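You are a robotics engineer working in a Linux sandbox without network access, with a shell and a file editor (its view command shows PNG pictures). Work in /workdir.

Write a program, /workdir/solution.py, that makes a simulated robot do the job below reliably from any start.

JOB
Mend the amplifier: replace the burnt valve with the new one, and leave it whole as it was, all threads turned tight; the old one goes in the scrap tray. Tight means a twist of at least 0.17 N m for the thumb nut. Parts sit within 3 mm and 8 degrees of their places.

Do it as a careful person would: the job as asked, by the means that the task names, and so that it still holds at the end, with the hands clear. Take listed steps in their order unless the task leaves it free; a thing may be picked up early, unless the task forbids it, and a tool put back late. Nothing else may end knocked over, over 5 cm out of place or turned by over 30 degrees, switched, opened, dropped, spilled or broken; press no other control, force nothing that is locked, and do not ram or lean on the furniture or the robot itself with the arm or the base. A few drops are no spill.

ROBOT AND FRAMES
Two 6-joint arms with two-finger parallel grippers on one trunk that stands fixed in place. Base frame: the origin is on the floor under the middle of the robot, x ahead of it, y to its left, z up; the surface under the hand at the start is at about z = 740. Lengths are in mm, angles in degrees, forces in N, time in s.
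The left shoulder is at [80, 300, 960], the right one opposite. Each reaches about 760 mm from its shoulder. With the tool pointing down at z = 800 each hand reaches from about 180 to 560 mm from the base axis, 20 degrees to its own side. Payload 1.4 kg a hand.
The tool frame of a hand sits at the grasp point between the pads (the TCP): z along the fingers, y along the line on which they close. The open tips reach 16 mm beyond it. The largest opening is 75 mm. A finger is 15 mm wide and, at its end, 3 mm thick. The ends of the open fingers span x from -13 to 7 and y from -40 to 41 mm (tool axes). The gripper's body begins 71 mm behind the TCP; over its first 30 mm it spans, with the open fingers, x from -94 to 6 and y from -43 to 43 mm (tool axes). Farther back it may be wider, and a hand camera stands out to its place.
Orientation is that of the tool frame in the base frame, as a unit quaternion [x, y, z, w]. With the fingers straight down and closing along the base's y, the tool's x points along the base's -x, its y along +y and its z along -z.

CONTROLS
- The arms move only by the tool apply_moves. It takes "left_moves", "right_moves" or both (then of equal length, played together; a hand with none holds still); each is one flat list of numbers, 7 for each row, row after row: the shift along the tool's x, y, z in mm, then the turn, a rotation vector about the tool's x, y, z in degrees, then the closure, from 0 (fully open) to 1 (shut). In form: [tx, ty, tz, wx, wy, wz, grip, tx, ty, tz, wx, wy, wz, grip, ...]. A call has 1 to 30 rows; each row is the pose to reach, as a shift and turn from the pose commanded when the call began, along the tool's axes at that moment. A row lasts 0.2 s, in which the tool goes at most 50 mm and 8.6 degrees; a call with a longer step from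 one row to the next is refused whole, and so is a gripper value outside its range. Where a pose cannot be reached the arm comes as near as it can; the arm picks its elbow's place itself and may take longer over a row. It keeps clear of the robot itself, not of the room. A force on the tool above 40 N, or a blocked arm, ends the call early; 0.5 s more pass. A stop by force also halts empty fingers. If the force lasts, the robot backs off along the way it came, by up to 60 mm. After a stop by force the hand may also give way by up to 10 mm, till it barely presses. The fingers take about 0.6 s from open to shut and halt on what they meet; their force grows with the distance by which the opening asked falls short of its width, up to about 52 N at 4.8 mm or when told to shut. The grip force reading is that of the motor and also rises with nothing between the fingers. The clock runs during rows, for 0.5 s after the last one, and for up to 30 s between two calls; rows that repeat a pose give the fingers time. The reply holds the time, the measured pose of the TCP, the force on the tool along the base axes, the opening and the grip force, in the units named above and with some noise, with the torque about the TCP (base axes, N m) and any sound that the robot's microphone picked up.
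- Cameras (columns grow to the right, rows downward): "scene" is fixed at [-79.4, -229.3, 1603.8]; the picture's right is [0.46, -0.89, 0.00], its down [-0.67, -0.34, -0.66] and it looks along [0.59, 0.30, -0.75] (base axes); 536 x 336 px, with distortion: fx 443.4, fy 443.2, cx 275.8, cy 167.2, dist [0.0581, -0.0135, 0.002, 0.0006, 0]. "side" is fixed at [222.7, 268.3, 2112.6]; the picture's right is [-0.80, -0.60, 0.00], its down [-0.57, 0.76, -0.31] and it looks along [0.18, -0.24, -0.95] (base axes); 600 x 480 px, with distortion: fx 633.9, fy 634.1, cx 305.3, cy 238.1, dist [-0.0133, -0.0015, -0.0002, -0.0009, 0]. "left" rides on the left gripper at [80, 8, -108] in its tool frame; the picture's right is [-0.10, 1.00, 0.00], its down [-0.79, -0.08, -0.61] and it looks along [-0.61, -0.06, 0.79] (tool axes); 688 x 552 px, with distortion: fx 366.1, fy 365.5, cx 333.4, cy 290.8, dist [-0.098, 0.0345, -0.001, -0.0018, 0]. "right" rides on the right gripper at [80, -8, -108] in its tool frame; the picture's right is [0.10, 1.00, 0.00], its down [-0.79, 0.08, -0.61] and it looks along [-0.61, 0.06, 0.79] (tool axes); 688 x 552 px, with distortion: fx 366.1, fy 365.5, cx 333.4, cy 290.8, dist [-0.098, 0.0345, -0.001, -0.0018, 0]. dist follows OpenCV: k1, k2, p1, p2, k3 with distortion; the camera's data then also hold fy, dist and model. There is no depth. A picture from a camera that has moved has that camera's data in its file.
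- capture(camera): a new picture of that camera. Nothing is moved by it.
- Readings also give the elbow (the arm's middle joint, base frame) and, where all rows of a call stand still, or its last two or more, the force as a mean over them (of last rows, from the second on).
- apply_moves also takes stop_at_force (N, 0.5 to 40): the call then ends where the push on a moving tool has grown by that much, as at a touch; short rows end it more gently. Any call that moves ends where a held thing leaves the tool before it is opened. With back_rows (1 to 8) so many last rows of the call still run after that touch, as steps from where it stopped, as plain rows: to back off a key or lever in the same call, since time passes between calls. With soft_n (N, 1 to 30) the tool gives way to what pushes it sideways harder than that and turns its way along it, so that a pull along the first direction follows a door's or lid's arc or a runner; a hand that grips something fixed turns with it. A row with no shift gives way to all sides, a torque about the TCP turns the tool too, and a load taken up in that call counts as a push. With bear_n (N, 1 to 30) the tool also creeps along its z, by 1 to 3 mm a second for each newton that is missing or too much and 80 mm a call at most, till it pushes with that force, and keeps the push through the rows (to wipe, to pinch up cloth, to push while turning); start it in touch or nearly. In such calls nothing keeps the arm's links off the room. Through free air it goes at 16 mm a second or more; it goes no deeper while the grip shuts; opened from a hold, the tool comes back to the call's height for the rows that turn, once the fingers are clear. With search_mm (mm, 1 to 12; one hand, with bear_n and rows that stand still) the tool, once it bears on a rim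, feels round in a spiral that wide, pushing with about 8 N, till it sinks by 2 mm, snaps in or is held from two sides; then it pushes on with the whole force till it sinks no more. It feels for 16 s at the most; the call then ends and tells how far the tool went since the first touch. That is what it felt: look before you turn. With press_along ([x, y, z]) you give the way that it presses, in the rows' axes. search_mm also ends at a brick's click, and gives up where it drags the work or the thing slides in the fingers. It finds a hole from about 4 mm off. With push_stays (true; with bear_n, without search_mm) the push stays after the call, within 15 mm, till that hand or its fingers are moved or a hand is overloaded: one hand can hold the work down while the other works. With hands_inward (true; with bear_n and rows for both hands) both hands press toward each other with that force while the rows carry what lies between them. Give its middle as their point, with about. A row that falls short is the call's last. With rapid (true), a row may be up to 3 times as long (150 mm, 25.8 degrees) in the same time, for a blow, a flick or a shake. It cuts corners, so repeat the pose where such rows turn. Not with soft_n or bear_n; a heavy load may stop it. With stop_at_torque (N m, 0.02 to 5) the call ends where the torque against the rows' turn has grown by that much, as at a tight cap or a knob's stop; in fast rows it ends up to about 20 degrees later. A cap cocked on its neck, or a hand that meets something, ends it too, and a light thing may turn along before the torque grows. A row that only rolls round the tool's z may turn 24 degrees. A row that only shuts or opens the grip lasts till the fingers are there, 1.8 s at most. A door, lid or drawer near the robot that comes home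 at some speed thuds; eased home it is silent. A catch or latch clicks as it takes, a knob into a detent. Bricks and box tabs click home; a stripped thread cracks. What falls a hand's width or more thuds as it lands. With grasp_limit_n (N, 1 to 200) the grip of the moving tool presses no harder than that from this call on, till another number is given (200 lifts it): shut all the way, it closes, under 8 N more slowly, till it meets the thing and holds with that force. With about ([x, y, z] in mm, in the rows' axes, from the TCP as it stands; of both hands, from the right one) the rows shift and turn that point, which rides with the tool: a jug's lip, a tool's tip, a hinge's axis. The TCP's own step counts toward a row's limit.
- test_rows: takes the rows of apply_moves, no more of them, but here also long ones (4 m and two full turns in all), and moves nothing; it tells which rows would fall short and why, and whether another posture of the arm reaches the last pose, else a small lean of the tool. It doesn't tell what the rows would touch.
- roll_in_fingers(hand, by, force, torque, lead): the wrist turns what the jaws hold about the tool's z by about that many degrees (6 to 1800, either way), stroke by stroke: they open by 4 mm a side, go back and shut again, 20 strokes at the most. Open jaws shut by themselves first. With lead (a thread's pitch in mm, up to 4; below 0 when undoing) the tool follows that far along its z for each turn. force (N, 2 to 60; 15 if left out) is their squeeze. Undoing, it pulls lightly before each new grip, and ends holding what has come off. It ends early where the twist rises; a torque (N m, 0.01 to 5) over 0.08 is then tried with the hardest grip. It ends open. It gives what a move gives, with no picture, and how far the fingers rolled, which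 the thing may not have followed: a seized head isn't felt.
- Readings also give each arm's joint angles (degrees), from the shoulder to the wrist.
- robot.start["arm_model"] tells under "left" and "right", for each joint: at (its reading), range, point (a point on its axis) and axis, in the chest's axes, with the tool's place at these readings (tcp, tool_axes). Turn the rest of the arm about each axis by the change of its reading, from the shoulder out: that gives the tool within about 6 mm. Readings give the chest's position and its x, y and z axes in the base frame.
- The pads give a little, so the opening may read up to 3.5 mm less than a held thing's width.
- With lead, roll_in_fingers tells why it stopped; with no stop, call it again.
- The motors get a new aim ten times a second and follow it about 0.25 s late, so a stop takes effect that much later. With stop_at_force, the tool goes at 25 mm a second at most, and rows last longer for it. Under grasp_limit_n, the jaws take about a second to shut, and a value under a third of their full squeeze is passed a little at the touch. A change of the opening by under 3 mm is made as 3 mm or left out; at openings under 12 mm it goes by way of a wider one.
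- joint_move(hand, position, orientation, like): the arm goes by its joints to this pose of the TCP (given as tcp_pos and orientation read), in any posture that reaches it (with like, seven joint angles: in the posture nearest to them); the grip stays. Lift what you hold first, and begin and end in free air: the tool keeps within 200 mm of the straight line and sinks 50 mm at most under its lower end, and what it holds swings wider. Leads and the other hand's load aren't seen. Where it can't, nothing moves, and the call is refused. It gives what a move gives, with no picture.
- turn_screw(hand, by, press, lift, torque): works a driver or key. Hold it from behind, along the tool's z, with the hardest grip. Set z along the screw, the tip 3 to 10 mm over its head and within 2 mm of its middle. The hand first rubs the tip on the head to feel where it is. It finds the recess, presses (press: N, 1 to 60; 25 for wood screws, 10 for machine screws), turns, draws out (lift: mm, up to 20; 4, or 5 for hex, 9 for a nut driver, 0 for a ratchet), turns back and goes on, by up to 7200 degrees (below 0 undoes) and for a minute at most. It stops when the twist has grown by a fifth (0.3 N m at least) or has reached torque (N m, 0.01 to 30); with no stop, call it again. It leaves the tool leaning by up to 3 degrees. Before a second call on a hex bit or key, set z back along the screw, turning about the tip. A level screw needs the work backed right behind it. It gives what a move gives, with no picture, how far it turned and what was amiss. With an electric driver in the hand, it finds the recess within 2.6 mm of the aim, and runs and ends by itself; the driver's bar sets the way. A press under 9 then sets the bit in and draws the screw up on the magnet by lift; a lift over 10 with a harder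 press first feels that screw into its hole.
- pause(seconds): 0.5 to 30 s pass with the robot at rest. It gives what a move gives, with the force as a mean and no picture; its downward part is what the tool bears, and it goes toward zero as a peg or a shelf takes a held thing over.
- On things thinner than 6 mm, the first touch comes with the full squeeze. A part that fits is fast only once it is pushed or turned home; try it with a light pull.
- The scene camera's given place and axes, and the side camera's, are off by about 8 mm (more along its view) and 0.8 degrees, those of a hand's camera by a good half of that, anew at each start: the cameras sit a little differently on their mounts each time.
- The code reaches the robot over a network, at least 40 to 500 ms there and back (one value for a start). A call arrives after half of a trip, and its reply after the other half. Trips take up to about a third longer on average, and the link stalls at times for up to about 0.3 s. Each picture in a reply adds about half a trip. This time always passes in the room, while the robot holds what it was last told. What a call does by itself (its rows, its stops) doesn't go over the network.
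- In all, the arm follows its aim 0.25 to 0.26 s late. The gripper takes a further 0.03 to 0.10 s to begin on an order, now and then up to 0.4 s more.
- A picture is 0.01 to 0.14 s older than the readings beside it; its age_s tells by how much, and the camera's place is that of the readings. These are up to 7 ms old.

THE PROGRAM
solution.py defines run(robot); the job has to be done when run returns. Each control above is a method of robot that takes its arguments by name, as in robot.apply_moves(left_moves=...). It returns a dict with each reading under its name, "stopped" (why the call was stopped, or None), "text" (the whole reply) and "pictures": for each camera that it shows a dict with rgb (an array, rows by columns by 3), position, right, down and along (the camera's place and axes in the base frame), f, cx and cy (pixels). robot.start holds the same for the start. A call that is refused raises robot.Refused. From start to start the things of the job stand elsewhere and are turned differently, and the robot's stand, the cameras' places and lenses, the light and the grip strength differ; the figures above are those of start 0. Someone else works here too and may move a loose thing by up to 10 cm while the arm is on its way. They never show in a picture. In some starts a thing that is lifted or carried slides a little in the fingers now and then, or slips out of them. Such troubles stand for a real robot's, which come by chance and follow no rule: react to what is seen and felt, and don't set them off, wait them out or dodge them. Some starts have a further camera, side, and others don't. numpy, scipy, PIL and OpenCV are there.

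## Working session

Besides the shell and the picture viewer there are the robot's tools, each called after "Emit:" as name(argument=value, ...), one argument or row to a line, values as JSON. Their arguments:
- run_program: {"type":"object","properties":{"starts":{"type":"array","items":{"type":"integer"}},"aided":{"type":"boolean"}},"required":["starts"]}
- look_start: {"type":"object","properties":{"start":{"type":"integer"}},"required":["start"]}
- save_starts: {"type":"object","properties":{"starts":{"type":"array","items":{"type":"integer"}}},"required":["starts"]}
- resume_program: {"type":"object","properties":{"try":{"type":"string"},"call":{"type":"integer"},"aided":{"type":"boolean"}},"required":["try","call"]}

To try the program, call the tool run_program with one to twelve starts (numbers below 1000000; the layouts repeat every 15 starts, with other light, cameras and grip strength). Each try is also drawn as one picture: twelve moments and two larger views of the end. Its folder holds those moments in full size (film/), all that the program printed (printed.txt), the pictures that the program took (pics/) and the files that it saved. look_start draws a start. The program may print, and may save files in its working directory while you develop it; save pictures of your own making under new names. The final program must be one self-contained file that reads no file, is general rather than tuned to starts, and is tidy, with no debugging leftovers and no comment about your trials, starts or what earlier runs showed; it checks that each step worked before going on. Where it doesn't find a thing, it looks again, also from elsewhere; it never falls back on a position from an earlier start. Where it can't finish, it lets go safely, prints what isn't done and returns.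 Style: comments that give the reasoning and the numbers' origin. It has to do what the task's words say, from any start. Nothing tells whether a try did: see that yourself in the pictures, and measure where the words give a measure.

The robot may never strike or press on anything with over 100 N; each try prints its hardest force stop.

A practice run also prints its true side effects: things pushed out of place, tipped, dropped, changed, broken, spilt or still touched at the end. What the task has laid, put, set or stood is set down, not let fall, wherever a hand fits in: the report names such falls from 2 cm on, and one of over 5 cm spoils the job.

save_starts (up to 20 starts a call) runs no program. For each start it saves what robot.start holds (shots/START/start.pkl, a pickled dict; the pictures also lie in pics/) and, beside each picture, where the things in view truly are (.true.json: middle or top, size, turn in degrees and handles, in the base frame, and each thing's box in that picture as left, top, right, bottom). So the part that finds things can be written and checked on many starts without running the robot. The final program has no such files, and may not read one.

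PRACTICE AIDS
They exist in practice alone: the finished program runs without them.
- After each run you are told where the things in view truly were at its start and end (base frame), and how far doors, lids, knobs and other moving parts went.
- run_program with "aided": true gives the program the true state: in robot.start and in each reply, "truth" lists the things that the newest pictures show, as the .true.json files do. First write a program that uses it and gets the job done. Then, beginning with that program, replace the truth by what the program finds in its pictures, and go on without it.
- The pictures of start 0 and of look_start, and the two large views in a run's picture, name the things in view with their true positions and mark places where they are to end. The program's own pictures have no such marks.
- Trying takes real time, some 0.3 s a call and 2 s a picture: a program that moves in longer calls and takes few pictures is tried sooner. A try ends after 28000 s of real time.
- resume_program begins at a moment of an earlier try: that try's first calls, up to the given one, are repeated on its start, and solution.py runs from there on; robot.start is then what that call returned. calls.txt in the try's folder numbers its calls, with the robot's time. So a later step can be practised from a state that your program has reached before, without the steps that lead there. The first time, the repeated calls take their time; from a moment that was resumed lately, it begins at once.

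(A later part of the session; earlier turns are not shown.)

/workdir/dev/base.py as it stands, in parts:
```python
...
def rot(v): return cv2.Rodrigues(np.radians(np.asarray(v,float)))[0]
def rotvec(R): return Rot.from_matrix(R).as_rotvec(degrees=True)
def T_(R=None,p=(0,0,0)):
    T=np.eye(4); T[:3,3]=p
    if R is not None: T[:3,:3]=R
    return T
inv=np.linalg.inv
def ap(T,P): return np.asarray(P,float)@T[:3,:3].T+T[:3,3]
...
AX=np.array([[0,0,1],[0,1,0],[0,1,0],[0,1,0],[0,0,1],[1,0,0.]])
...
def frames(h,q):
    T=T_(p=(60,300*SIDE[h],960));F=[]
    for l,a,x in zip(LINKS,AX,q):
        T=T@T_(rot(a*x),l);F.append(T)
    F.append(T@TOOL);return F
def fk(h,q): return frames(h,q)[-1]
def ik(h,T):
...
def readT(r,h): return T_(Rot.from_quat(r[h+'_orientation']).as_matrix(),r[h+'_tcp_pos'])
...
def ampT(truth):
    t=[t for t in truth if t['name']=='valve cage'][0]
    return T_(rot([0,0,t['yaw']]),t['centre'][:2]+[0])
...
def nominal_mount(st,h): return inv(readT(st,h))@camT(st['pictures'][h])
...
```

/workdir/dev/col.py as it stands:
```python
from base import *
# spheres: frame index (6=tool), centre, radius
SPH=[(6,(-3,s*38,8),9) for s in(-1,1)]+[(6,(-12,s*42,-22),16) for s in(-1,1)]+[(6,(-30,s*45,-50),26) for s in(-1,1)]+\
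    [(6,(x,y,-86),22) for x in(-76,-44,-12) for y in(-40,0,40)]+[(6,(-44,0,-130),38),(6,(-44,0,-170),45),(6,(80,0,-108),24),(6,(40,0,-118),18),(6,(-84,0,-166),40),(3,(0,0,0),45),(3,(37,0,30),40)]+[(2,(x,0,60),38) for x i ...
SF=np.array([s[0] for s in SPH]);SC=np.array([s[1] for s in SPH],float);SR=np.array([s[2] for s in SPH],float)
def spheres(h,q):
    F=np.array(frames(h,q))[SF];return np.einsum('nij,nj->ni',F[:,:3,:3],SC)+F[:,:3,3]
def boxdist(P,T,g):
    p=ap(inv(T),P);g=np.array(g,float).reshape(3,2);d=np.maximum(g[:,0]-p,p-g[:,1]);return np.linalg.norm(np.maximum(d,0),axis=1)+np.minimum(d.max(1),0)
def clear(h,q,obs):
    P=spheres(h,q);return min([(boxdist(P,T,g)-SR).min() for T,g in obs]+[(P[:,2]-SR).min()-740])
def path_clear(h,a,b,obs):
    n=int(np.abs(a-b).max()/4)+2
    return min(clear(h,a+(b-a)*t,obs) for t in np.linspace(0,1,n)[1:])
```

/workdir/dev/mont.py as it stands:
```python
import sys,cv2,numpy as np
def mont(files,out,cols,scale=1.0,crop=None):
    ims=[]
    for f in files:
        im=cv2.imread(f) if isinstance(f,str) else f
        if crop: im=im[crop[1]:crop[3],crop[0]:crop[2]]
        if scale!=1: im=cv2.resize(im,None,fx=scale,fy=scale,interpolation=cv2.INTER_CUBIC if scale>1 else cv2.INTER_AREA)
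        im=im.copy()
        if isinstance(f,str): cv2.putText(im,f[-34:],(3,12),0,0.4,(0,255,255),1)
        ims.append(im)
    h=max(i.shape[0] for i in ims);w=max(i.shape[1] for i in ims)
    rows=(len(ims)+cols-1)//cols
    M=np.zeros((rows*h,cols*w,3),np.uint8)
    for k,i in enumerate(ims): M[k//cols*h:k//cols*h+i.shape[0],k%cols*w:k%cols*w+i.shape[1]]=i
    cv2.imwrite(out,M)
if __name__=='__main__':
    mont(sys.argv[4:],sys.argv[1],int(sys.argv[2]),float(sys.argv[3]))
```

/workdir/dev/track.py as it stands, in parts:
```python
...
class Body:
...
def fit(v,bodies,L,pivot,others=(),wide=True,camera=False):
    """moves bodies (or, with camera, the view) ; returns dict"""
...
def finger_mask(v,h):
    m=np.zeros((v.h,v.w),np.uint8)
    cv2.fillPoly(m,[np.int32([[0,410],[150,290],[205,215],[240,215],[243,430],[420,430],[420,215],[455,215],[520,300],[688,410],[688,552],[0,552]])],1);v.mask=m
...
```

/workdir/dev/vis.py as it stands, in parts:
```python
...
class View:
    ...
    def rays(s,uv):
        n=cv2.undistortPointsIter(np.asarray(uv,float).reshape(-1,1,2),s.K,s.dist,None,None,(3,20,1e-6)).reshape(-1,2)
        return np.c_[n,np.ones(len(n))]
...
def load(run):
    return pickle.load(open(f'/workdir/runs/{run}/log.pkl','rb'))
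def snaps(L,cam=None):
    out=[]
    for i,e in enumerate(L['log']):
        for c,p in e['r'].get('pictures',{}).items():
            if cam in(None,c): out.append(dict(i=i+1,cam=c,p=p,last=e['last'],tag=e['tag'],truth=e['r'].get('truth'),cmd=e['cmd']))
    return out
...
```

```bash
cd /workdir/dev; cat > model0.py <<'E'
from track import *
CHASSIS=[('box','red',(-130,130,-38,102,748,794)),('box','cream',(-122.5,122.5,-38.5,-38,751.5,791)),
 ('box','dark',(-111,-33.3,58,86,796,857.5)),('box','dark',(40.3,104,58,86,796,845.5)),('cyl','steel',(4,72,14.8,796,846)),
 ('box','dark',(-102,-42,46,98,796,850),'hide'),('box','dark',(48,96,46,98,796,840),'hide'),('box','dark',(0,20,-53,-38,765,785),'hide'),('box','dark',(48,68,-53,-38,765,785),'hide')]
CAGE=[('box','dark',(-113,113,-31,31,796,890)),('box','dark',(-45,45,-6,6,890,924),'hide')]+[('box','slot',(s*x-1.8,s*x+1.8,-19,19,890,890.1)) for s in(-1,1) for x in(4,12,20,28,52,60,68,76,84)]
NUT=[('cyl','brass',(0,0,11.85,895.5,903.7))]
def ampbodies(A): return [Body(CHASSIS,A),Body(CAGE,A),Body(NUT,A@T_(p=(101,0,0))),Body(NUT,A@T_(p=(-101,0,0)))]
E
cat > t5.py <<'E'
from model0 import *
for run in ['004_start0','004_start2','004_start3']:
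    L=load(run);A=ampT(L['start']['truth']);B=ampbodies(A);out=[]
    for s in snaps(L):
        if not s['tag'].startswith('amp'): continue
        v=View(s['p']);finger_mask(v,0);piv=v.T[:3,3]+v.T[:3,2]*100
        f=fit(v,B,np.diag([9,9,9,3,3,3.]),piv,camera=True)
        v.T=inv(f['M'])@v.T
        f=fit(v,B,np.diag([9,9,9,3,3,3.]),piv,camera=True,wide=False);v.T=inv(f['M'])@v.T
        out.append(dict(T=v.T,T0=v.T0,h=s['cam'],last=s['last'],frac=f['frac'],n=f['sum'],tag=s['tag'],cmd=s['cmd'][s['cam']],M=nominal_mount(L['start'],s['cam'])))
    print(run,np.round([o['frac'] for o in out],2))
    pickle.dump(out,open(run+'.pkl','wb'))
E
python3 t5.py
cat > t6.py <<'E'
from base import *
from scipy.optimize import least_squares
def grav(h,q):
    F=frames(h,q);ms=[(1,(0,0,130),1.2),(2,(120,0,50),1.0),(3,(50,0,20),.45),(4,(0,0,0),.4),(6,(-35,0,-110),.7)]
    tau=np.zeros(6)
    for i,c,m in ms:
        p=ap(F[i],c)
        for j in range(min(i+1,6)): tau[j]+=np.cross((p-F[j][:3,3])/1000,[0,0,-9.81*m])@(F[j][:3,:3]@AX[j])
    return tau
def X(x): return T_(rot(x[3:6]),x[:3])
for run in ['004_start0','004_start2','004_start3']:
    D=[d for d in pickle.load(open(run+'.pkl','rb')) if d['frac']>.4];h=D[0]['h'];M=D[0]['M']
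    for d in D: d['q']=ik(h,d['T0']@inv(M));d['g']=grav(h,d['q']);d['dir']=np.clip(ik(h,d['cmd'])-d['q'],-.5,.5)*2
    def res(x,mode):
        r=[]
        for d in D:
            dq=x[:6]+(x[12:18]*d['g'] if mode>0 else 0)+(x[24:30]*np.tanh(d['g']/.1) if mode>1 else 0)+(x[30:36]*d['dir'] if mode>2 else 0)
            T=X(x[18:24]*[1,1,1,0,0,0])@fk(h,d['q']+dq)@X(x[6:12])@M;a=T@inv(M);b=d['T']@inv(M)
            r.append(np.r_[b[:3,3]-a[:3,3],rotvec(b[:3,:3]@a[:3,:3].T)*3])
        return np.r_[np.ravel(r),x*np.r_[[.1]*6,[.05]*3,[.5]*3,[.1]*6,[.3]*6,[.1]*12]]
    print(run,len(D))
    for mode in range(4):
        x=least_squares(res,np.zeros(36),args=(mode,),loss='soft_l1').x;r=res(x,mode)[:-36].reshape(-1,6)/[1,1,1,3,3,3]
        print(mode,'rms',r.std(0),'off',x[:6],'mount',x[6:12],'base',x[18:21]);
        if mode: print('     comp',x[12:18],'bl',x[24:30],'dir',x[30:36])
    if run[-1]=='3':
        for d,e in list(zip(D,r))[:14]: print(d['tag'],d['q'].round(),d['g'],e)
E
python3 t6.py
```

```text
004_start0 [0.44 0.42 0.47 0.39 0.39 0.47 0.47 0.51 0.57 0.54 0.57 0.49 0.48 0.57 0.47 0.44 0.46 0.54 0.51 0.43 0.45 0.37 0.43 0.45 0.58 0.56 0.58 0.47 0.41 0.52 0.46 0.44 0.48
 0.41 0.53 0.54 0.57 0.5  0.6  0.45]
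004_start2 [0.42 0.42 0.48 0.44 0.42 0.38 0.5  0.47 0.5  0.49 0.5  0.56 0.51 0.48 0.65 0.59 0.43 0.44 0.42 0.35 0.53 0.43 0.28 0.5  0.41 0.39 0.43 0.54 0.35 0.42 0.47 0.6  0.47
 0.47 0.49 0.41 0.54 0.5  0.46 0.39]
004_start3 [0.44 0.42 0.45 0.3  0.53 0.39 0.43 0.41 0.35 0.31 0.33 0.4  0.44 0.49 0.47 0.59 0.56 0.55 0.57 0.52 0.5  0.49 0.44 0.51 0.39 0.38 0.37 0.21 0.41 0.41 0.55 0.44 0.42
 0.38 0.48 0.41 0.49 0.39 0.51 0.49]
004_start0 37
0 rms [0.72 1.06 0.72 0.18 0.19 0.2 ] off [ 0.09 -0.02 -0.4   3.08 -0.96 -0.37] mount [-11.32   1.45   9.92  -0.02  -0.18  -0.03] base [ 9.21  0.23 -3.75]
1 rms [0.66 1.   0.73 0.16 0.18 0.2 ] off [ 0.08 -0.09 -1.57  2.71 -0.91 -0.39] mount [-11.26   1.34  10.6    0.    -0.18  -0.03] base [ 8.62  0.06 -1.92]
     comp [-0.    0.03  0.25  0.16 -0.56  0.63] bl [0. 0. 0. 0. 0. 0.] dir [0. 0. 0. 0. 0. 0.]
2 rms [0.64 1.   0.67 0.16 0.16 0.2 ] off [ 0.1  -0.24 -0.4   2.56 -0.92 -0.37] mount [-11.32   1.31  10.29   0.    -0.18  -0.02] base [ 8.99  0.1  -2.08]
     comp [-0.    0.01  0.13  0.18 -0.58 -0.23] bl [-0.    0.19 -0.4   0.13  0.    0.12] dir [0. 0. 0. 0. 0. 0.]
3 rms [0.38 0.39 0.49 0.11 0.15 0.13] off [ 0.19 -0.23 -0.32  2.66 -0.96 -0.22] mount [-11.5    1.24   9.08   0.07  -0.24  -0.02] base [ 9.68 -0.36 -3.17]
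     comp [ 0.    0.03  0.09  0.1  -1.88 -0.2 ] bl [-0.    0.14 -0.32  0.15  0.27 -0.1 ] dir [-0.27 -0.1  -0.02 -0.05 -0.14 -0.11]
004_start2 34
0 rms [0.59 1.   0.88 0.27 0.14 0.19] off [-0.19  0.13 -0.42  1.4  -0.31 -3.79] mount [-2.57  9.49 -2.21  0.06  0.05 -0.21] base [ 2.83  3.26 -2.38]
1 rms [0.52 0.94 0.8  0.13 0.15 0.17] off [-0.21  0.32 -2.13  1.31 -0.22 -3.81] mount [-2.54  9.48 -2.47  0.06  0.14 -0.21] base [ 1.65  2.99 -2.24]
     comp [-0.    0.01  0.29 -0.19 -2.17 -0.74] bl [0. 0. 0. 0. 0. 0.] dir [0. 0. 0. 0. 0. 0.]
2 rms [0.51 0.92 0.8  0.14 0.15 0.17] off [-0.21 -0.22 -1.01  1.24 -0.23 -3.81] mount [-2.52  9.49 -2.49  0.05  0.15 -0.21] base [ 1.67  3.04 -2.18]
     comp [-0.    0.01  0.28 -0.2  -3.18 -0.21] bl [-0.    0.53 -1.01  0.06  0.19 -0.07] dir [0. 0. 0. 0. 0. 0.]
3 rms [0.44 0.48 0.73 0.12 0.13 0.16] off [-0.25 -0.13 -1.12  1.18 -0.22 -3.8 ] mount [-2.29  9.51 -3.17  0.05  0.14 -0.21] base [ 1.82  2.91 -2.46]
     comp [ 0.    0.01  0.31 -0.35 -2.97 -0.12] bl [-0.    0.52 -1.12  0.15  0.13 -0.07] dir [-0.22 -0.07 -0.03 -0.02 -0.09 -0.08]
004_start3 29
0 rms [0.63 0.9  0.84 0.11 0.12 0.16] off [ 0.97 -0.29  0.51  1.43 -2.45  0.92] mount [ 2.55 -0.55  1.93  0.16  0.12  0.04] base [ 6.22  1.1  -1.34]
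1 rms [0.62 0.89 0.84 0.11 0.12 0.16] off [ 0.95 -0.5  -0.29  1.51 -2.45  0.91] mount [ 2.5  -0.52  1.9   0.14  0.12  0.04] base [ 6.46  1.1  -1.84]
     comp [-0.    0.02  0.13  0.03  0.1  -0.71] bl [0. 0. 0. 0. 0. 0.] dir [0. 0. 0. 0. 0. 0.]
2 rms [0.63 0.89 0.83 0.11 0.11 0.16] off [ 0.96 -0.25 -0.14  1.27 -2.46  0.92] mount [ 2.5  -0.53  1.9   0.14  0.12  0.04] base [ 6.44  1.07 -1.86]
     comp [ 0.    0.02  0.13  0.03 -0.5  -0.05] bl [-0.   -0.25 -0.14  0.25  0.11 -0.08] dir [0. 0. 0. 0. 0. 0.]
3 rms [0.48 0.44 0.75 0.1  0.1  0.13] off [ 0.95 -0.18 -0.15  1.83 -2.47  0.9 ] mount [ 2.33 -0.56  1.32  0.12  0.11  0.04] base [ 5.81  1.27 -1.95]
     comp [ 0.    0.02  0.13  0.02 -0.51 -0.06] bl [ 0.   -0.18 -0.15 -0.43  0.14 -0.36] dir [-0.23 -0.06 -0.01 -0.03 -0.01 -0.12]
amp [-54.   6.  11.  50.  32.   8.] [ 0.    6.47  5.66  0.56 -0.2  -0.03] [-0.24 -0.07 -1.12  0.25  0.02 -0.01]
amp+ [-54.   6.  12.  50.  34.   9.] [ 0.    6.48  5.61  0.52 -0.21 -0.04] [-0.59  0.18 -1.02  0.2  -0.05  0.03]
amp- [-55.   4.  11.  48.  32.   8.] [ 0.    6.31  5.73  0.63 -0.19 -0.03] [-0.26 -0.21 -0.99  0.25 -0.05  0.01]
amp [-17.  -1.  15.  42.  -7.  62.] [ 0.    5.72  5.93  0.83 -0.01 -0.03] [ 0.45  0.22 -0.31  0.05 -0.03  0.16]
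amp [-46.  22.  -7.  58.  35. -23.] [ 0.    8.53  5.52  0.42 -0.19 -0.02] [-0.33 -0.03 -0.87  0.09  0.    0.01]
amp [ -44.    9.   15.   50.   32. -103.] [ 0.    6.81  5.53  0.48 -0.15  0.02] [-0.1   0.06 -0.8   0.19 -0.01 -0.19]
amp [-55.   4.  14.  66.  49. -71.] [ 0.    5.9   5.29  0.2  -0.25 -0.01] [-0.67  0.71 -0.52  0.   -0.05 -0.1 ]
amp [  5.  25. -12.  69. -33.  25.] [0.   8.72 5.32 0.23 0.18 0.03] [ 0.54 -0.26  0.73  0.08 -0.22 -0.09]
amp [ 11.  17. -11.  72. -37.  77.] [ 0.    7.75  5.38  0.36  0.18 -0.  ] [ 0.52 -0.14  1.01 -0.04  0.01  0.2 ]
amp [-40.  17. -11.  63.  22. -46.] [ 0.    7.98  5.55  0.52 -0.1   0.  ] [-0.12  0.71 -0.38  0.07  0.02 -0.01]
amp [ -7.  21. -18.  80. -10. -81.] [0.   8.07 5.21 0.24 0.13 0.01] [ 0.08  0.19  0.43  0.08 -0.1   0.19]
amp [  -3.   -4.   13.   69.  -10. -109.] [0.   4.91 5.47 0.41 0.12 0.01] [ 0.29  0.02  0.2   0.06 -0.23  0.23]
amp+ [  -3.   -4.   14.   69.  -10. -109.] [0.   4.91 5.44 0.37 0.12 0.01] [ 0.11  0.33  0.17  0.05 -0.21  0.25]
amp- [  -4.   -5.   12.   68.  -11. -110.] [0.   4.75 5.52 0.48 0.13 0.01] [-0.13 -0.49  0.34  0.05 -0.21  0.13]
```

```bash
cd /workdir/dev
cat > t7.py <<'E'
from model0 import *
from mont import mont
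L=load('004_start3');S=[s for s in snaps(L) if s['tag']=='finger']
g=lambda im:cv2.LUT(im[...,::-1].copy(),(255*(np.arange(256)/255)**.55).astype(np.uint8))
ims=[g(S[i]['p']['rgb'])[150:] for i in(0,2,3,4)]
a=np.vstack([np.hstack(ims[:2]),np.hstack(ims[2:])])
z=np.hstack([cv2.resize(g(S[0]['p']['rgb'])[210:310,180:266],None,fx=4,fy=4,interpolation=cv2.INTER_CUBIC),cv2.resize(g(S[0]['p']['rgb'])[210:310,410:496],None,fx=4,fy=4,interpolation=cv2.INTER_CUBIC),cv2.resize(g(S[4]['p']['rgb'])[210:310,250:422],None,fx=4,fy=4,interpolation=cv2.INTER_CUBIC)])
cv2.imwrite('../v/a.png',np.vstack([a,z]))
E
python3 t7.py
```

```text
(no output)
```

View /workdir/v/a.png

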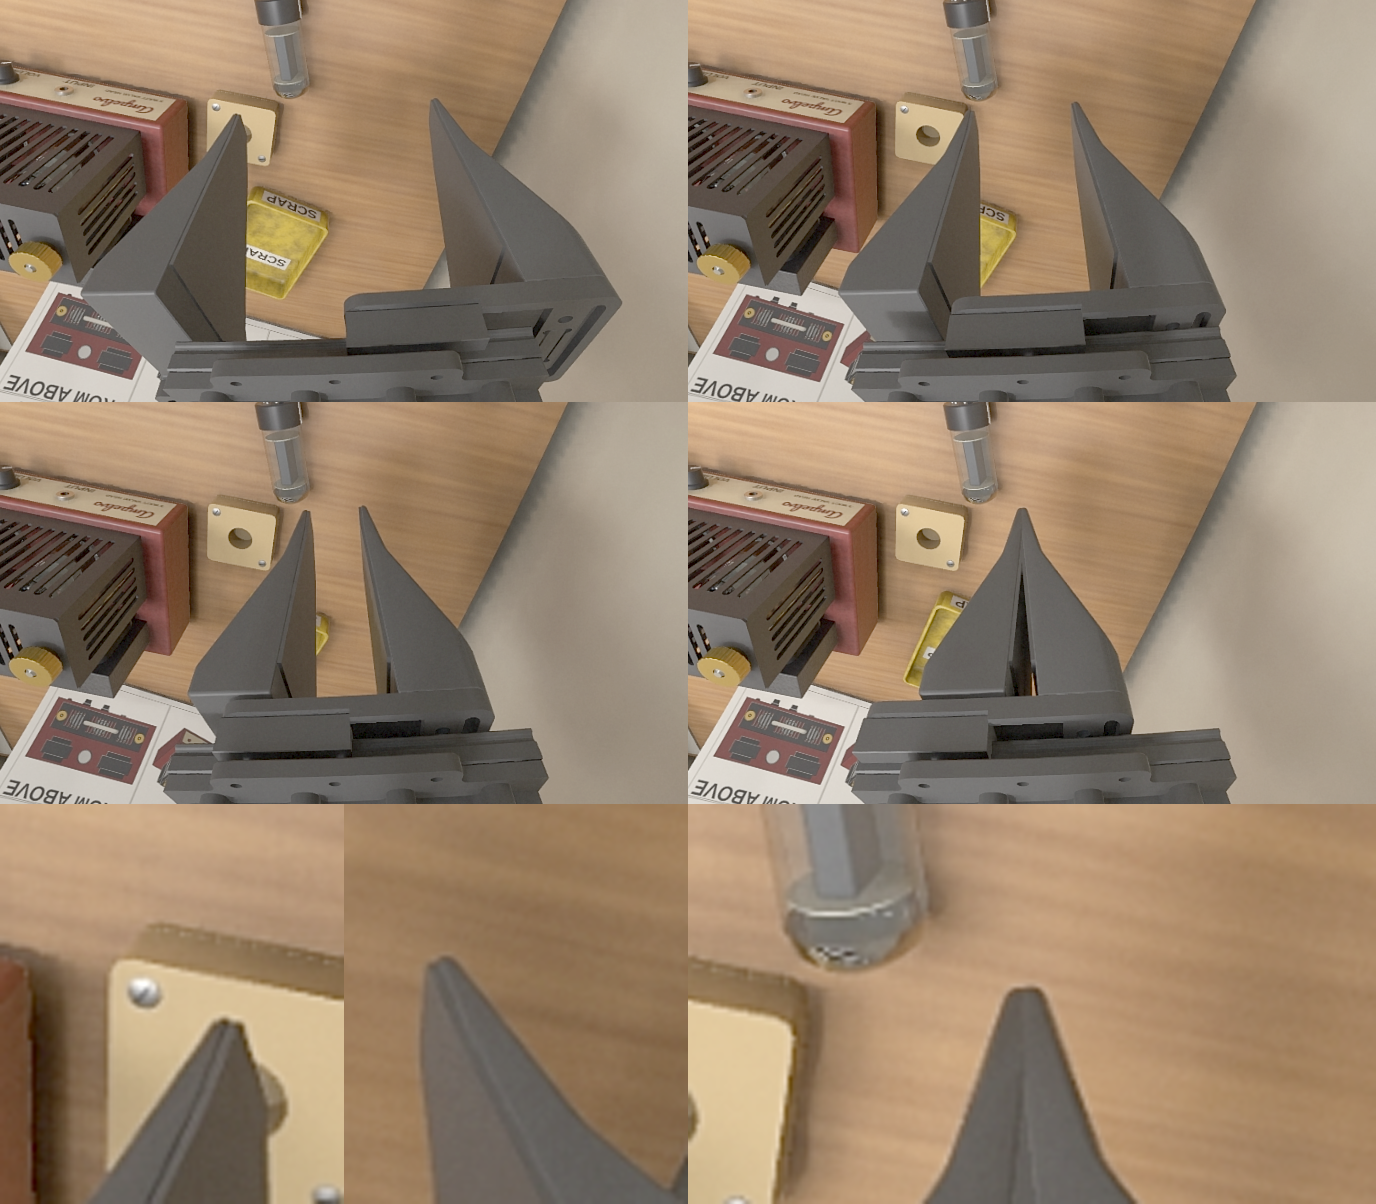

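```bash
cd /workdir/dev; cat > t8.py <<'E'
from model0 import *
def tip(v,guess):
    g=v.rgb.astype(np.float32).mean(2);x0,y0=int(guess[0])-36,int(guess[1])-36
    w=cv2.resize(g[y0:y0+90,x0:x0+72],None,fx=4,fy=4,interpolation=cv2.INTER_CUBIC)
    bg=np.median(w[:60]);fg=np.percentile(w[-60:],10)
    if np.percentile(w[:100],3)<1.5*fg or bg<1.8*fg: return None
    thr=(bg+fg)/2
    for it in range(2):
        n,lab=cv2.connectedComponents((w<thr).astype(np.uint8));k=np.bincount(lab[-1],minlength=n)[1:].argmax()+1;m=lab==k
        ys,xs=np.nonzero(m);top=ys.min();s=ys<top+16;cx=int(xs[s].mean())
        if top<24: return None
        thr=(np.median(w[top-20:top-8,cx-12:cx+12])+np.median(w[top+12:top+24,cx-4:cx+4]))/2
    return np.array([x0+(xs[s].mean()+.5)/4-.5,y0+top/4-.5])
def solve(v,M,tips,sep):
    r=v.rays(tips)@M[:3,:3].T
    t=np.linalg.lstsq(np.c_[-r[0],r[1]],[0,sep,0],rcond=None)[0]
    return (r[0]*t[0]+r[1]*t[1])/2, r[1]*t[1]-r[0]*t[0]
if __name__=='__main__':
  L=load('004_start3');M=nominal_mount(L['start'],'left')
  for s in snaps(L):
    if s['tag']=='finger':
        v=View(s['p']);o=s['last']['left_opening'];G=v.pix(ap(inv(M),[[4,-o/2-1,15],[4,o/2+1,15]]));t=[tip(v,g) for g in G];print(o,G.ravel(),t)
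        if t[0] is not None and t[1] is not None and o>5: print('   ',*solve(v,M,t,o+2))
        if t[1] is not None: r=v.rays([t[1]])[0]@M[:3,:3].T;print('    ray',r/r[2]*120)
  out=[]
  for s in range(15):
    st=pickle.load(open(f'../shots/{s}/start.pkl','rb'))
    for h in SIDE:
        v=View(st['pictures'][h]);M=nominal_mount(st,h);G=v.pix(ap(inv(M),[[4,-38.5,15],[4,38.5,15]]));t=[tip(v,g) for g in G]
        if t[0] is not None and t[1] is not None:
            p,d=solve(v,M,t,77);out.append(np.r_[p+M[:3,3],p+[80,8*SIDE[h],-108],M[:3,3]-[80,8*SIDE[h],-108],d])
  out=np.array(out);print(len(out),out.mean(0),out.std(0),sep='\n');print(out[:8])
  # stiffness
  X=[];Y=[]
  for run,h in(('004_start0','right'),('004_start3','left'),('003_start0','right')):
    for e in load(run)['log']:
        if e['name']!='apply_moves': continue
        r=e['r'];q=ik(h,readT(r,h));F=frames(h,q);p=F[6][:3,3]
        J=np.array([np.r_[np.cross(F[j][:3,:3]@AX[j],(p-F[j][:3,3])/1000),F[j][:3,:3]@AX[j]] for j in range(6)])
        X.append(ik(h,e['cmd'][h])-q);Y.append(J@np.r_[r[h+'_contact_force'],r[h+'_wrist_torque']])
  X=np.array(X);Y=np.array(Y)
  for j in range(6):
    k,c=np.polyfit(np.radians(X[:,j]),Y[:,j],1);print(j,round(k,1),round(c,3),np.std(Y[:,j]-k*np.radians(X[:,j])-c).round(3),np.percentile(X[:,j],[10,25,75,90]))
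E
python3 t8.py
```

```text
numpy/_core/fromnumeric.py:3860: RuntimeWarning: Mean of empty slice.
  return _methods._mean(a, axis=axis, dtype=dtype,
numpy/_core/_methods.py:144: RuntimeWarning: invalid value encountered in divide
  ret = ret.dtype.type(ret / rcount)
Traceback (most recent call last):
  File "/workdir/dev/t8.py", line 22, in <module>
    v=View(s['p']);o=s['last']['left_opening'];G=v.pix(ap(inv(M),[[4,-o/2-1,15],[4,o/2+1,15]]));t=[tip(v,g) for g in G];print(o,G.ravel(),t)
                                                                                                   ~~~^^^^^
  File "/workdir/dev/t8.py", line 9, in tip
    n,lab=cv2.connectedComponents((w<thr).astype(np.uint8));k=np.bincount(lab[-1],minlength=n)[1:].argmax()+1;m=lab==k
                                                              ~~~~~~~~~~~~~~~~~~~~~~~~~~~~~~~~~~~~~~~~~~~^^
ValueError: attempt to get argmax of an empty sequence
```

```bash
cd /workdir/dev; python3 - <<'E'
import re
s=open('t8.py').read()
s=s.replace("cx-4:cx+4]))/2","cx-4:cx+4]))/2\n        if not thr>fg: return None")
s=s.replace("int(guess[1])-36","int(guess[1])-40").replace("y0+90","y0+110")
open('t8.py','w').write(s)
E
python3 -W ignore t8.py
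```

```text
75.0 [238.37 261.4  431.48 245.61] [None, None]
55.9 [261.54 259.41 407.17 247.5 ] [array([232.38, 240.75]), array([410.06, 249.5 ])]
    [-59.05 -10.   101.65] [-6.49 56.9  -3.87]
    ray [-74.96  22.2  120.  ]
37.9 [283.69 257.53 384.24 249.31] [None, array([387.04, 251.  ])]
    ray [-74.82  13.37 120.  ]
19.1 [307.08 255.58 360.32 251.22] [None, array([362.46, 252.75])]
    ray [-74.73   3.93 120.  ]
0.0 [331.08 253.6  336.13 253.18] [None, None]
6
[ 4.19 -0.18 20.28  4.12 -0.21 20.38  0.07  0.03 -0.1   3.33 76.15  2.08]
[12.04  5.71 15.26 12.03  5.39 15.29  0.74  0.79  0.28  5.83  1.35  3.65]
[[-20.28   6.22  52.57 -20.78   4.86  52.7    0.5    1.36  -0.13  13.72  73.35   8.9 ]
 [  6.96  -7.74  17.34   8.15  -7.92  17.37  -1.19   0.18  -0.03  -1.5   76.96  -0.86]
 [  4.71  -0.53  16.87   4.95   0.42  16.62  -0.25  -0.95   0.24  -0.07  77.    -0.04]
 [  9.33  -7.62  16.04   8.58  -6.96  16.09   0.75  -0.67  -0.05  -0.97  76.98  -0.56]
 [  4.85   3.15  15.78   5.18   2.54  16.46  -0.34   0.62  -0.68  -0.09  77.    -0.06]
 [ 19.57   5.41   3.08  18.64   5.79   3.05   0.93  -0.37   0.03   8.88  75.62   5.08]]
0 -28.1 -0.006 0.311 [-0.55 -0.4   0.41  0.54]
1 -2.3 0.09 0.576 [-1.37 -1.02  0.79  0.99]
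2 -65.7 0.11 0.559 [-1.1  -0.91  0.85  1.02]
3 16.3 0.075 0.7 [-1.24 -1.    0.76  0.96]
4 -5.1 0.003 0.205 [-1.16 -0.89  0.86  1.08]
5 -4.4 0.001 0.109 [-1.09 -0.85  0.77  0.98]
```

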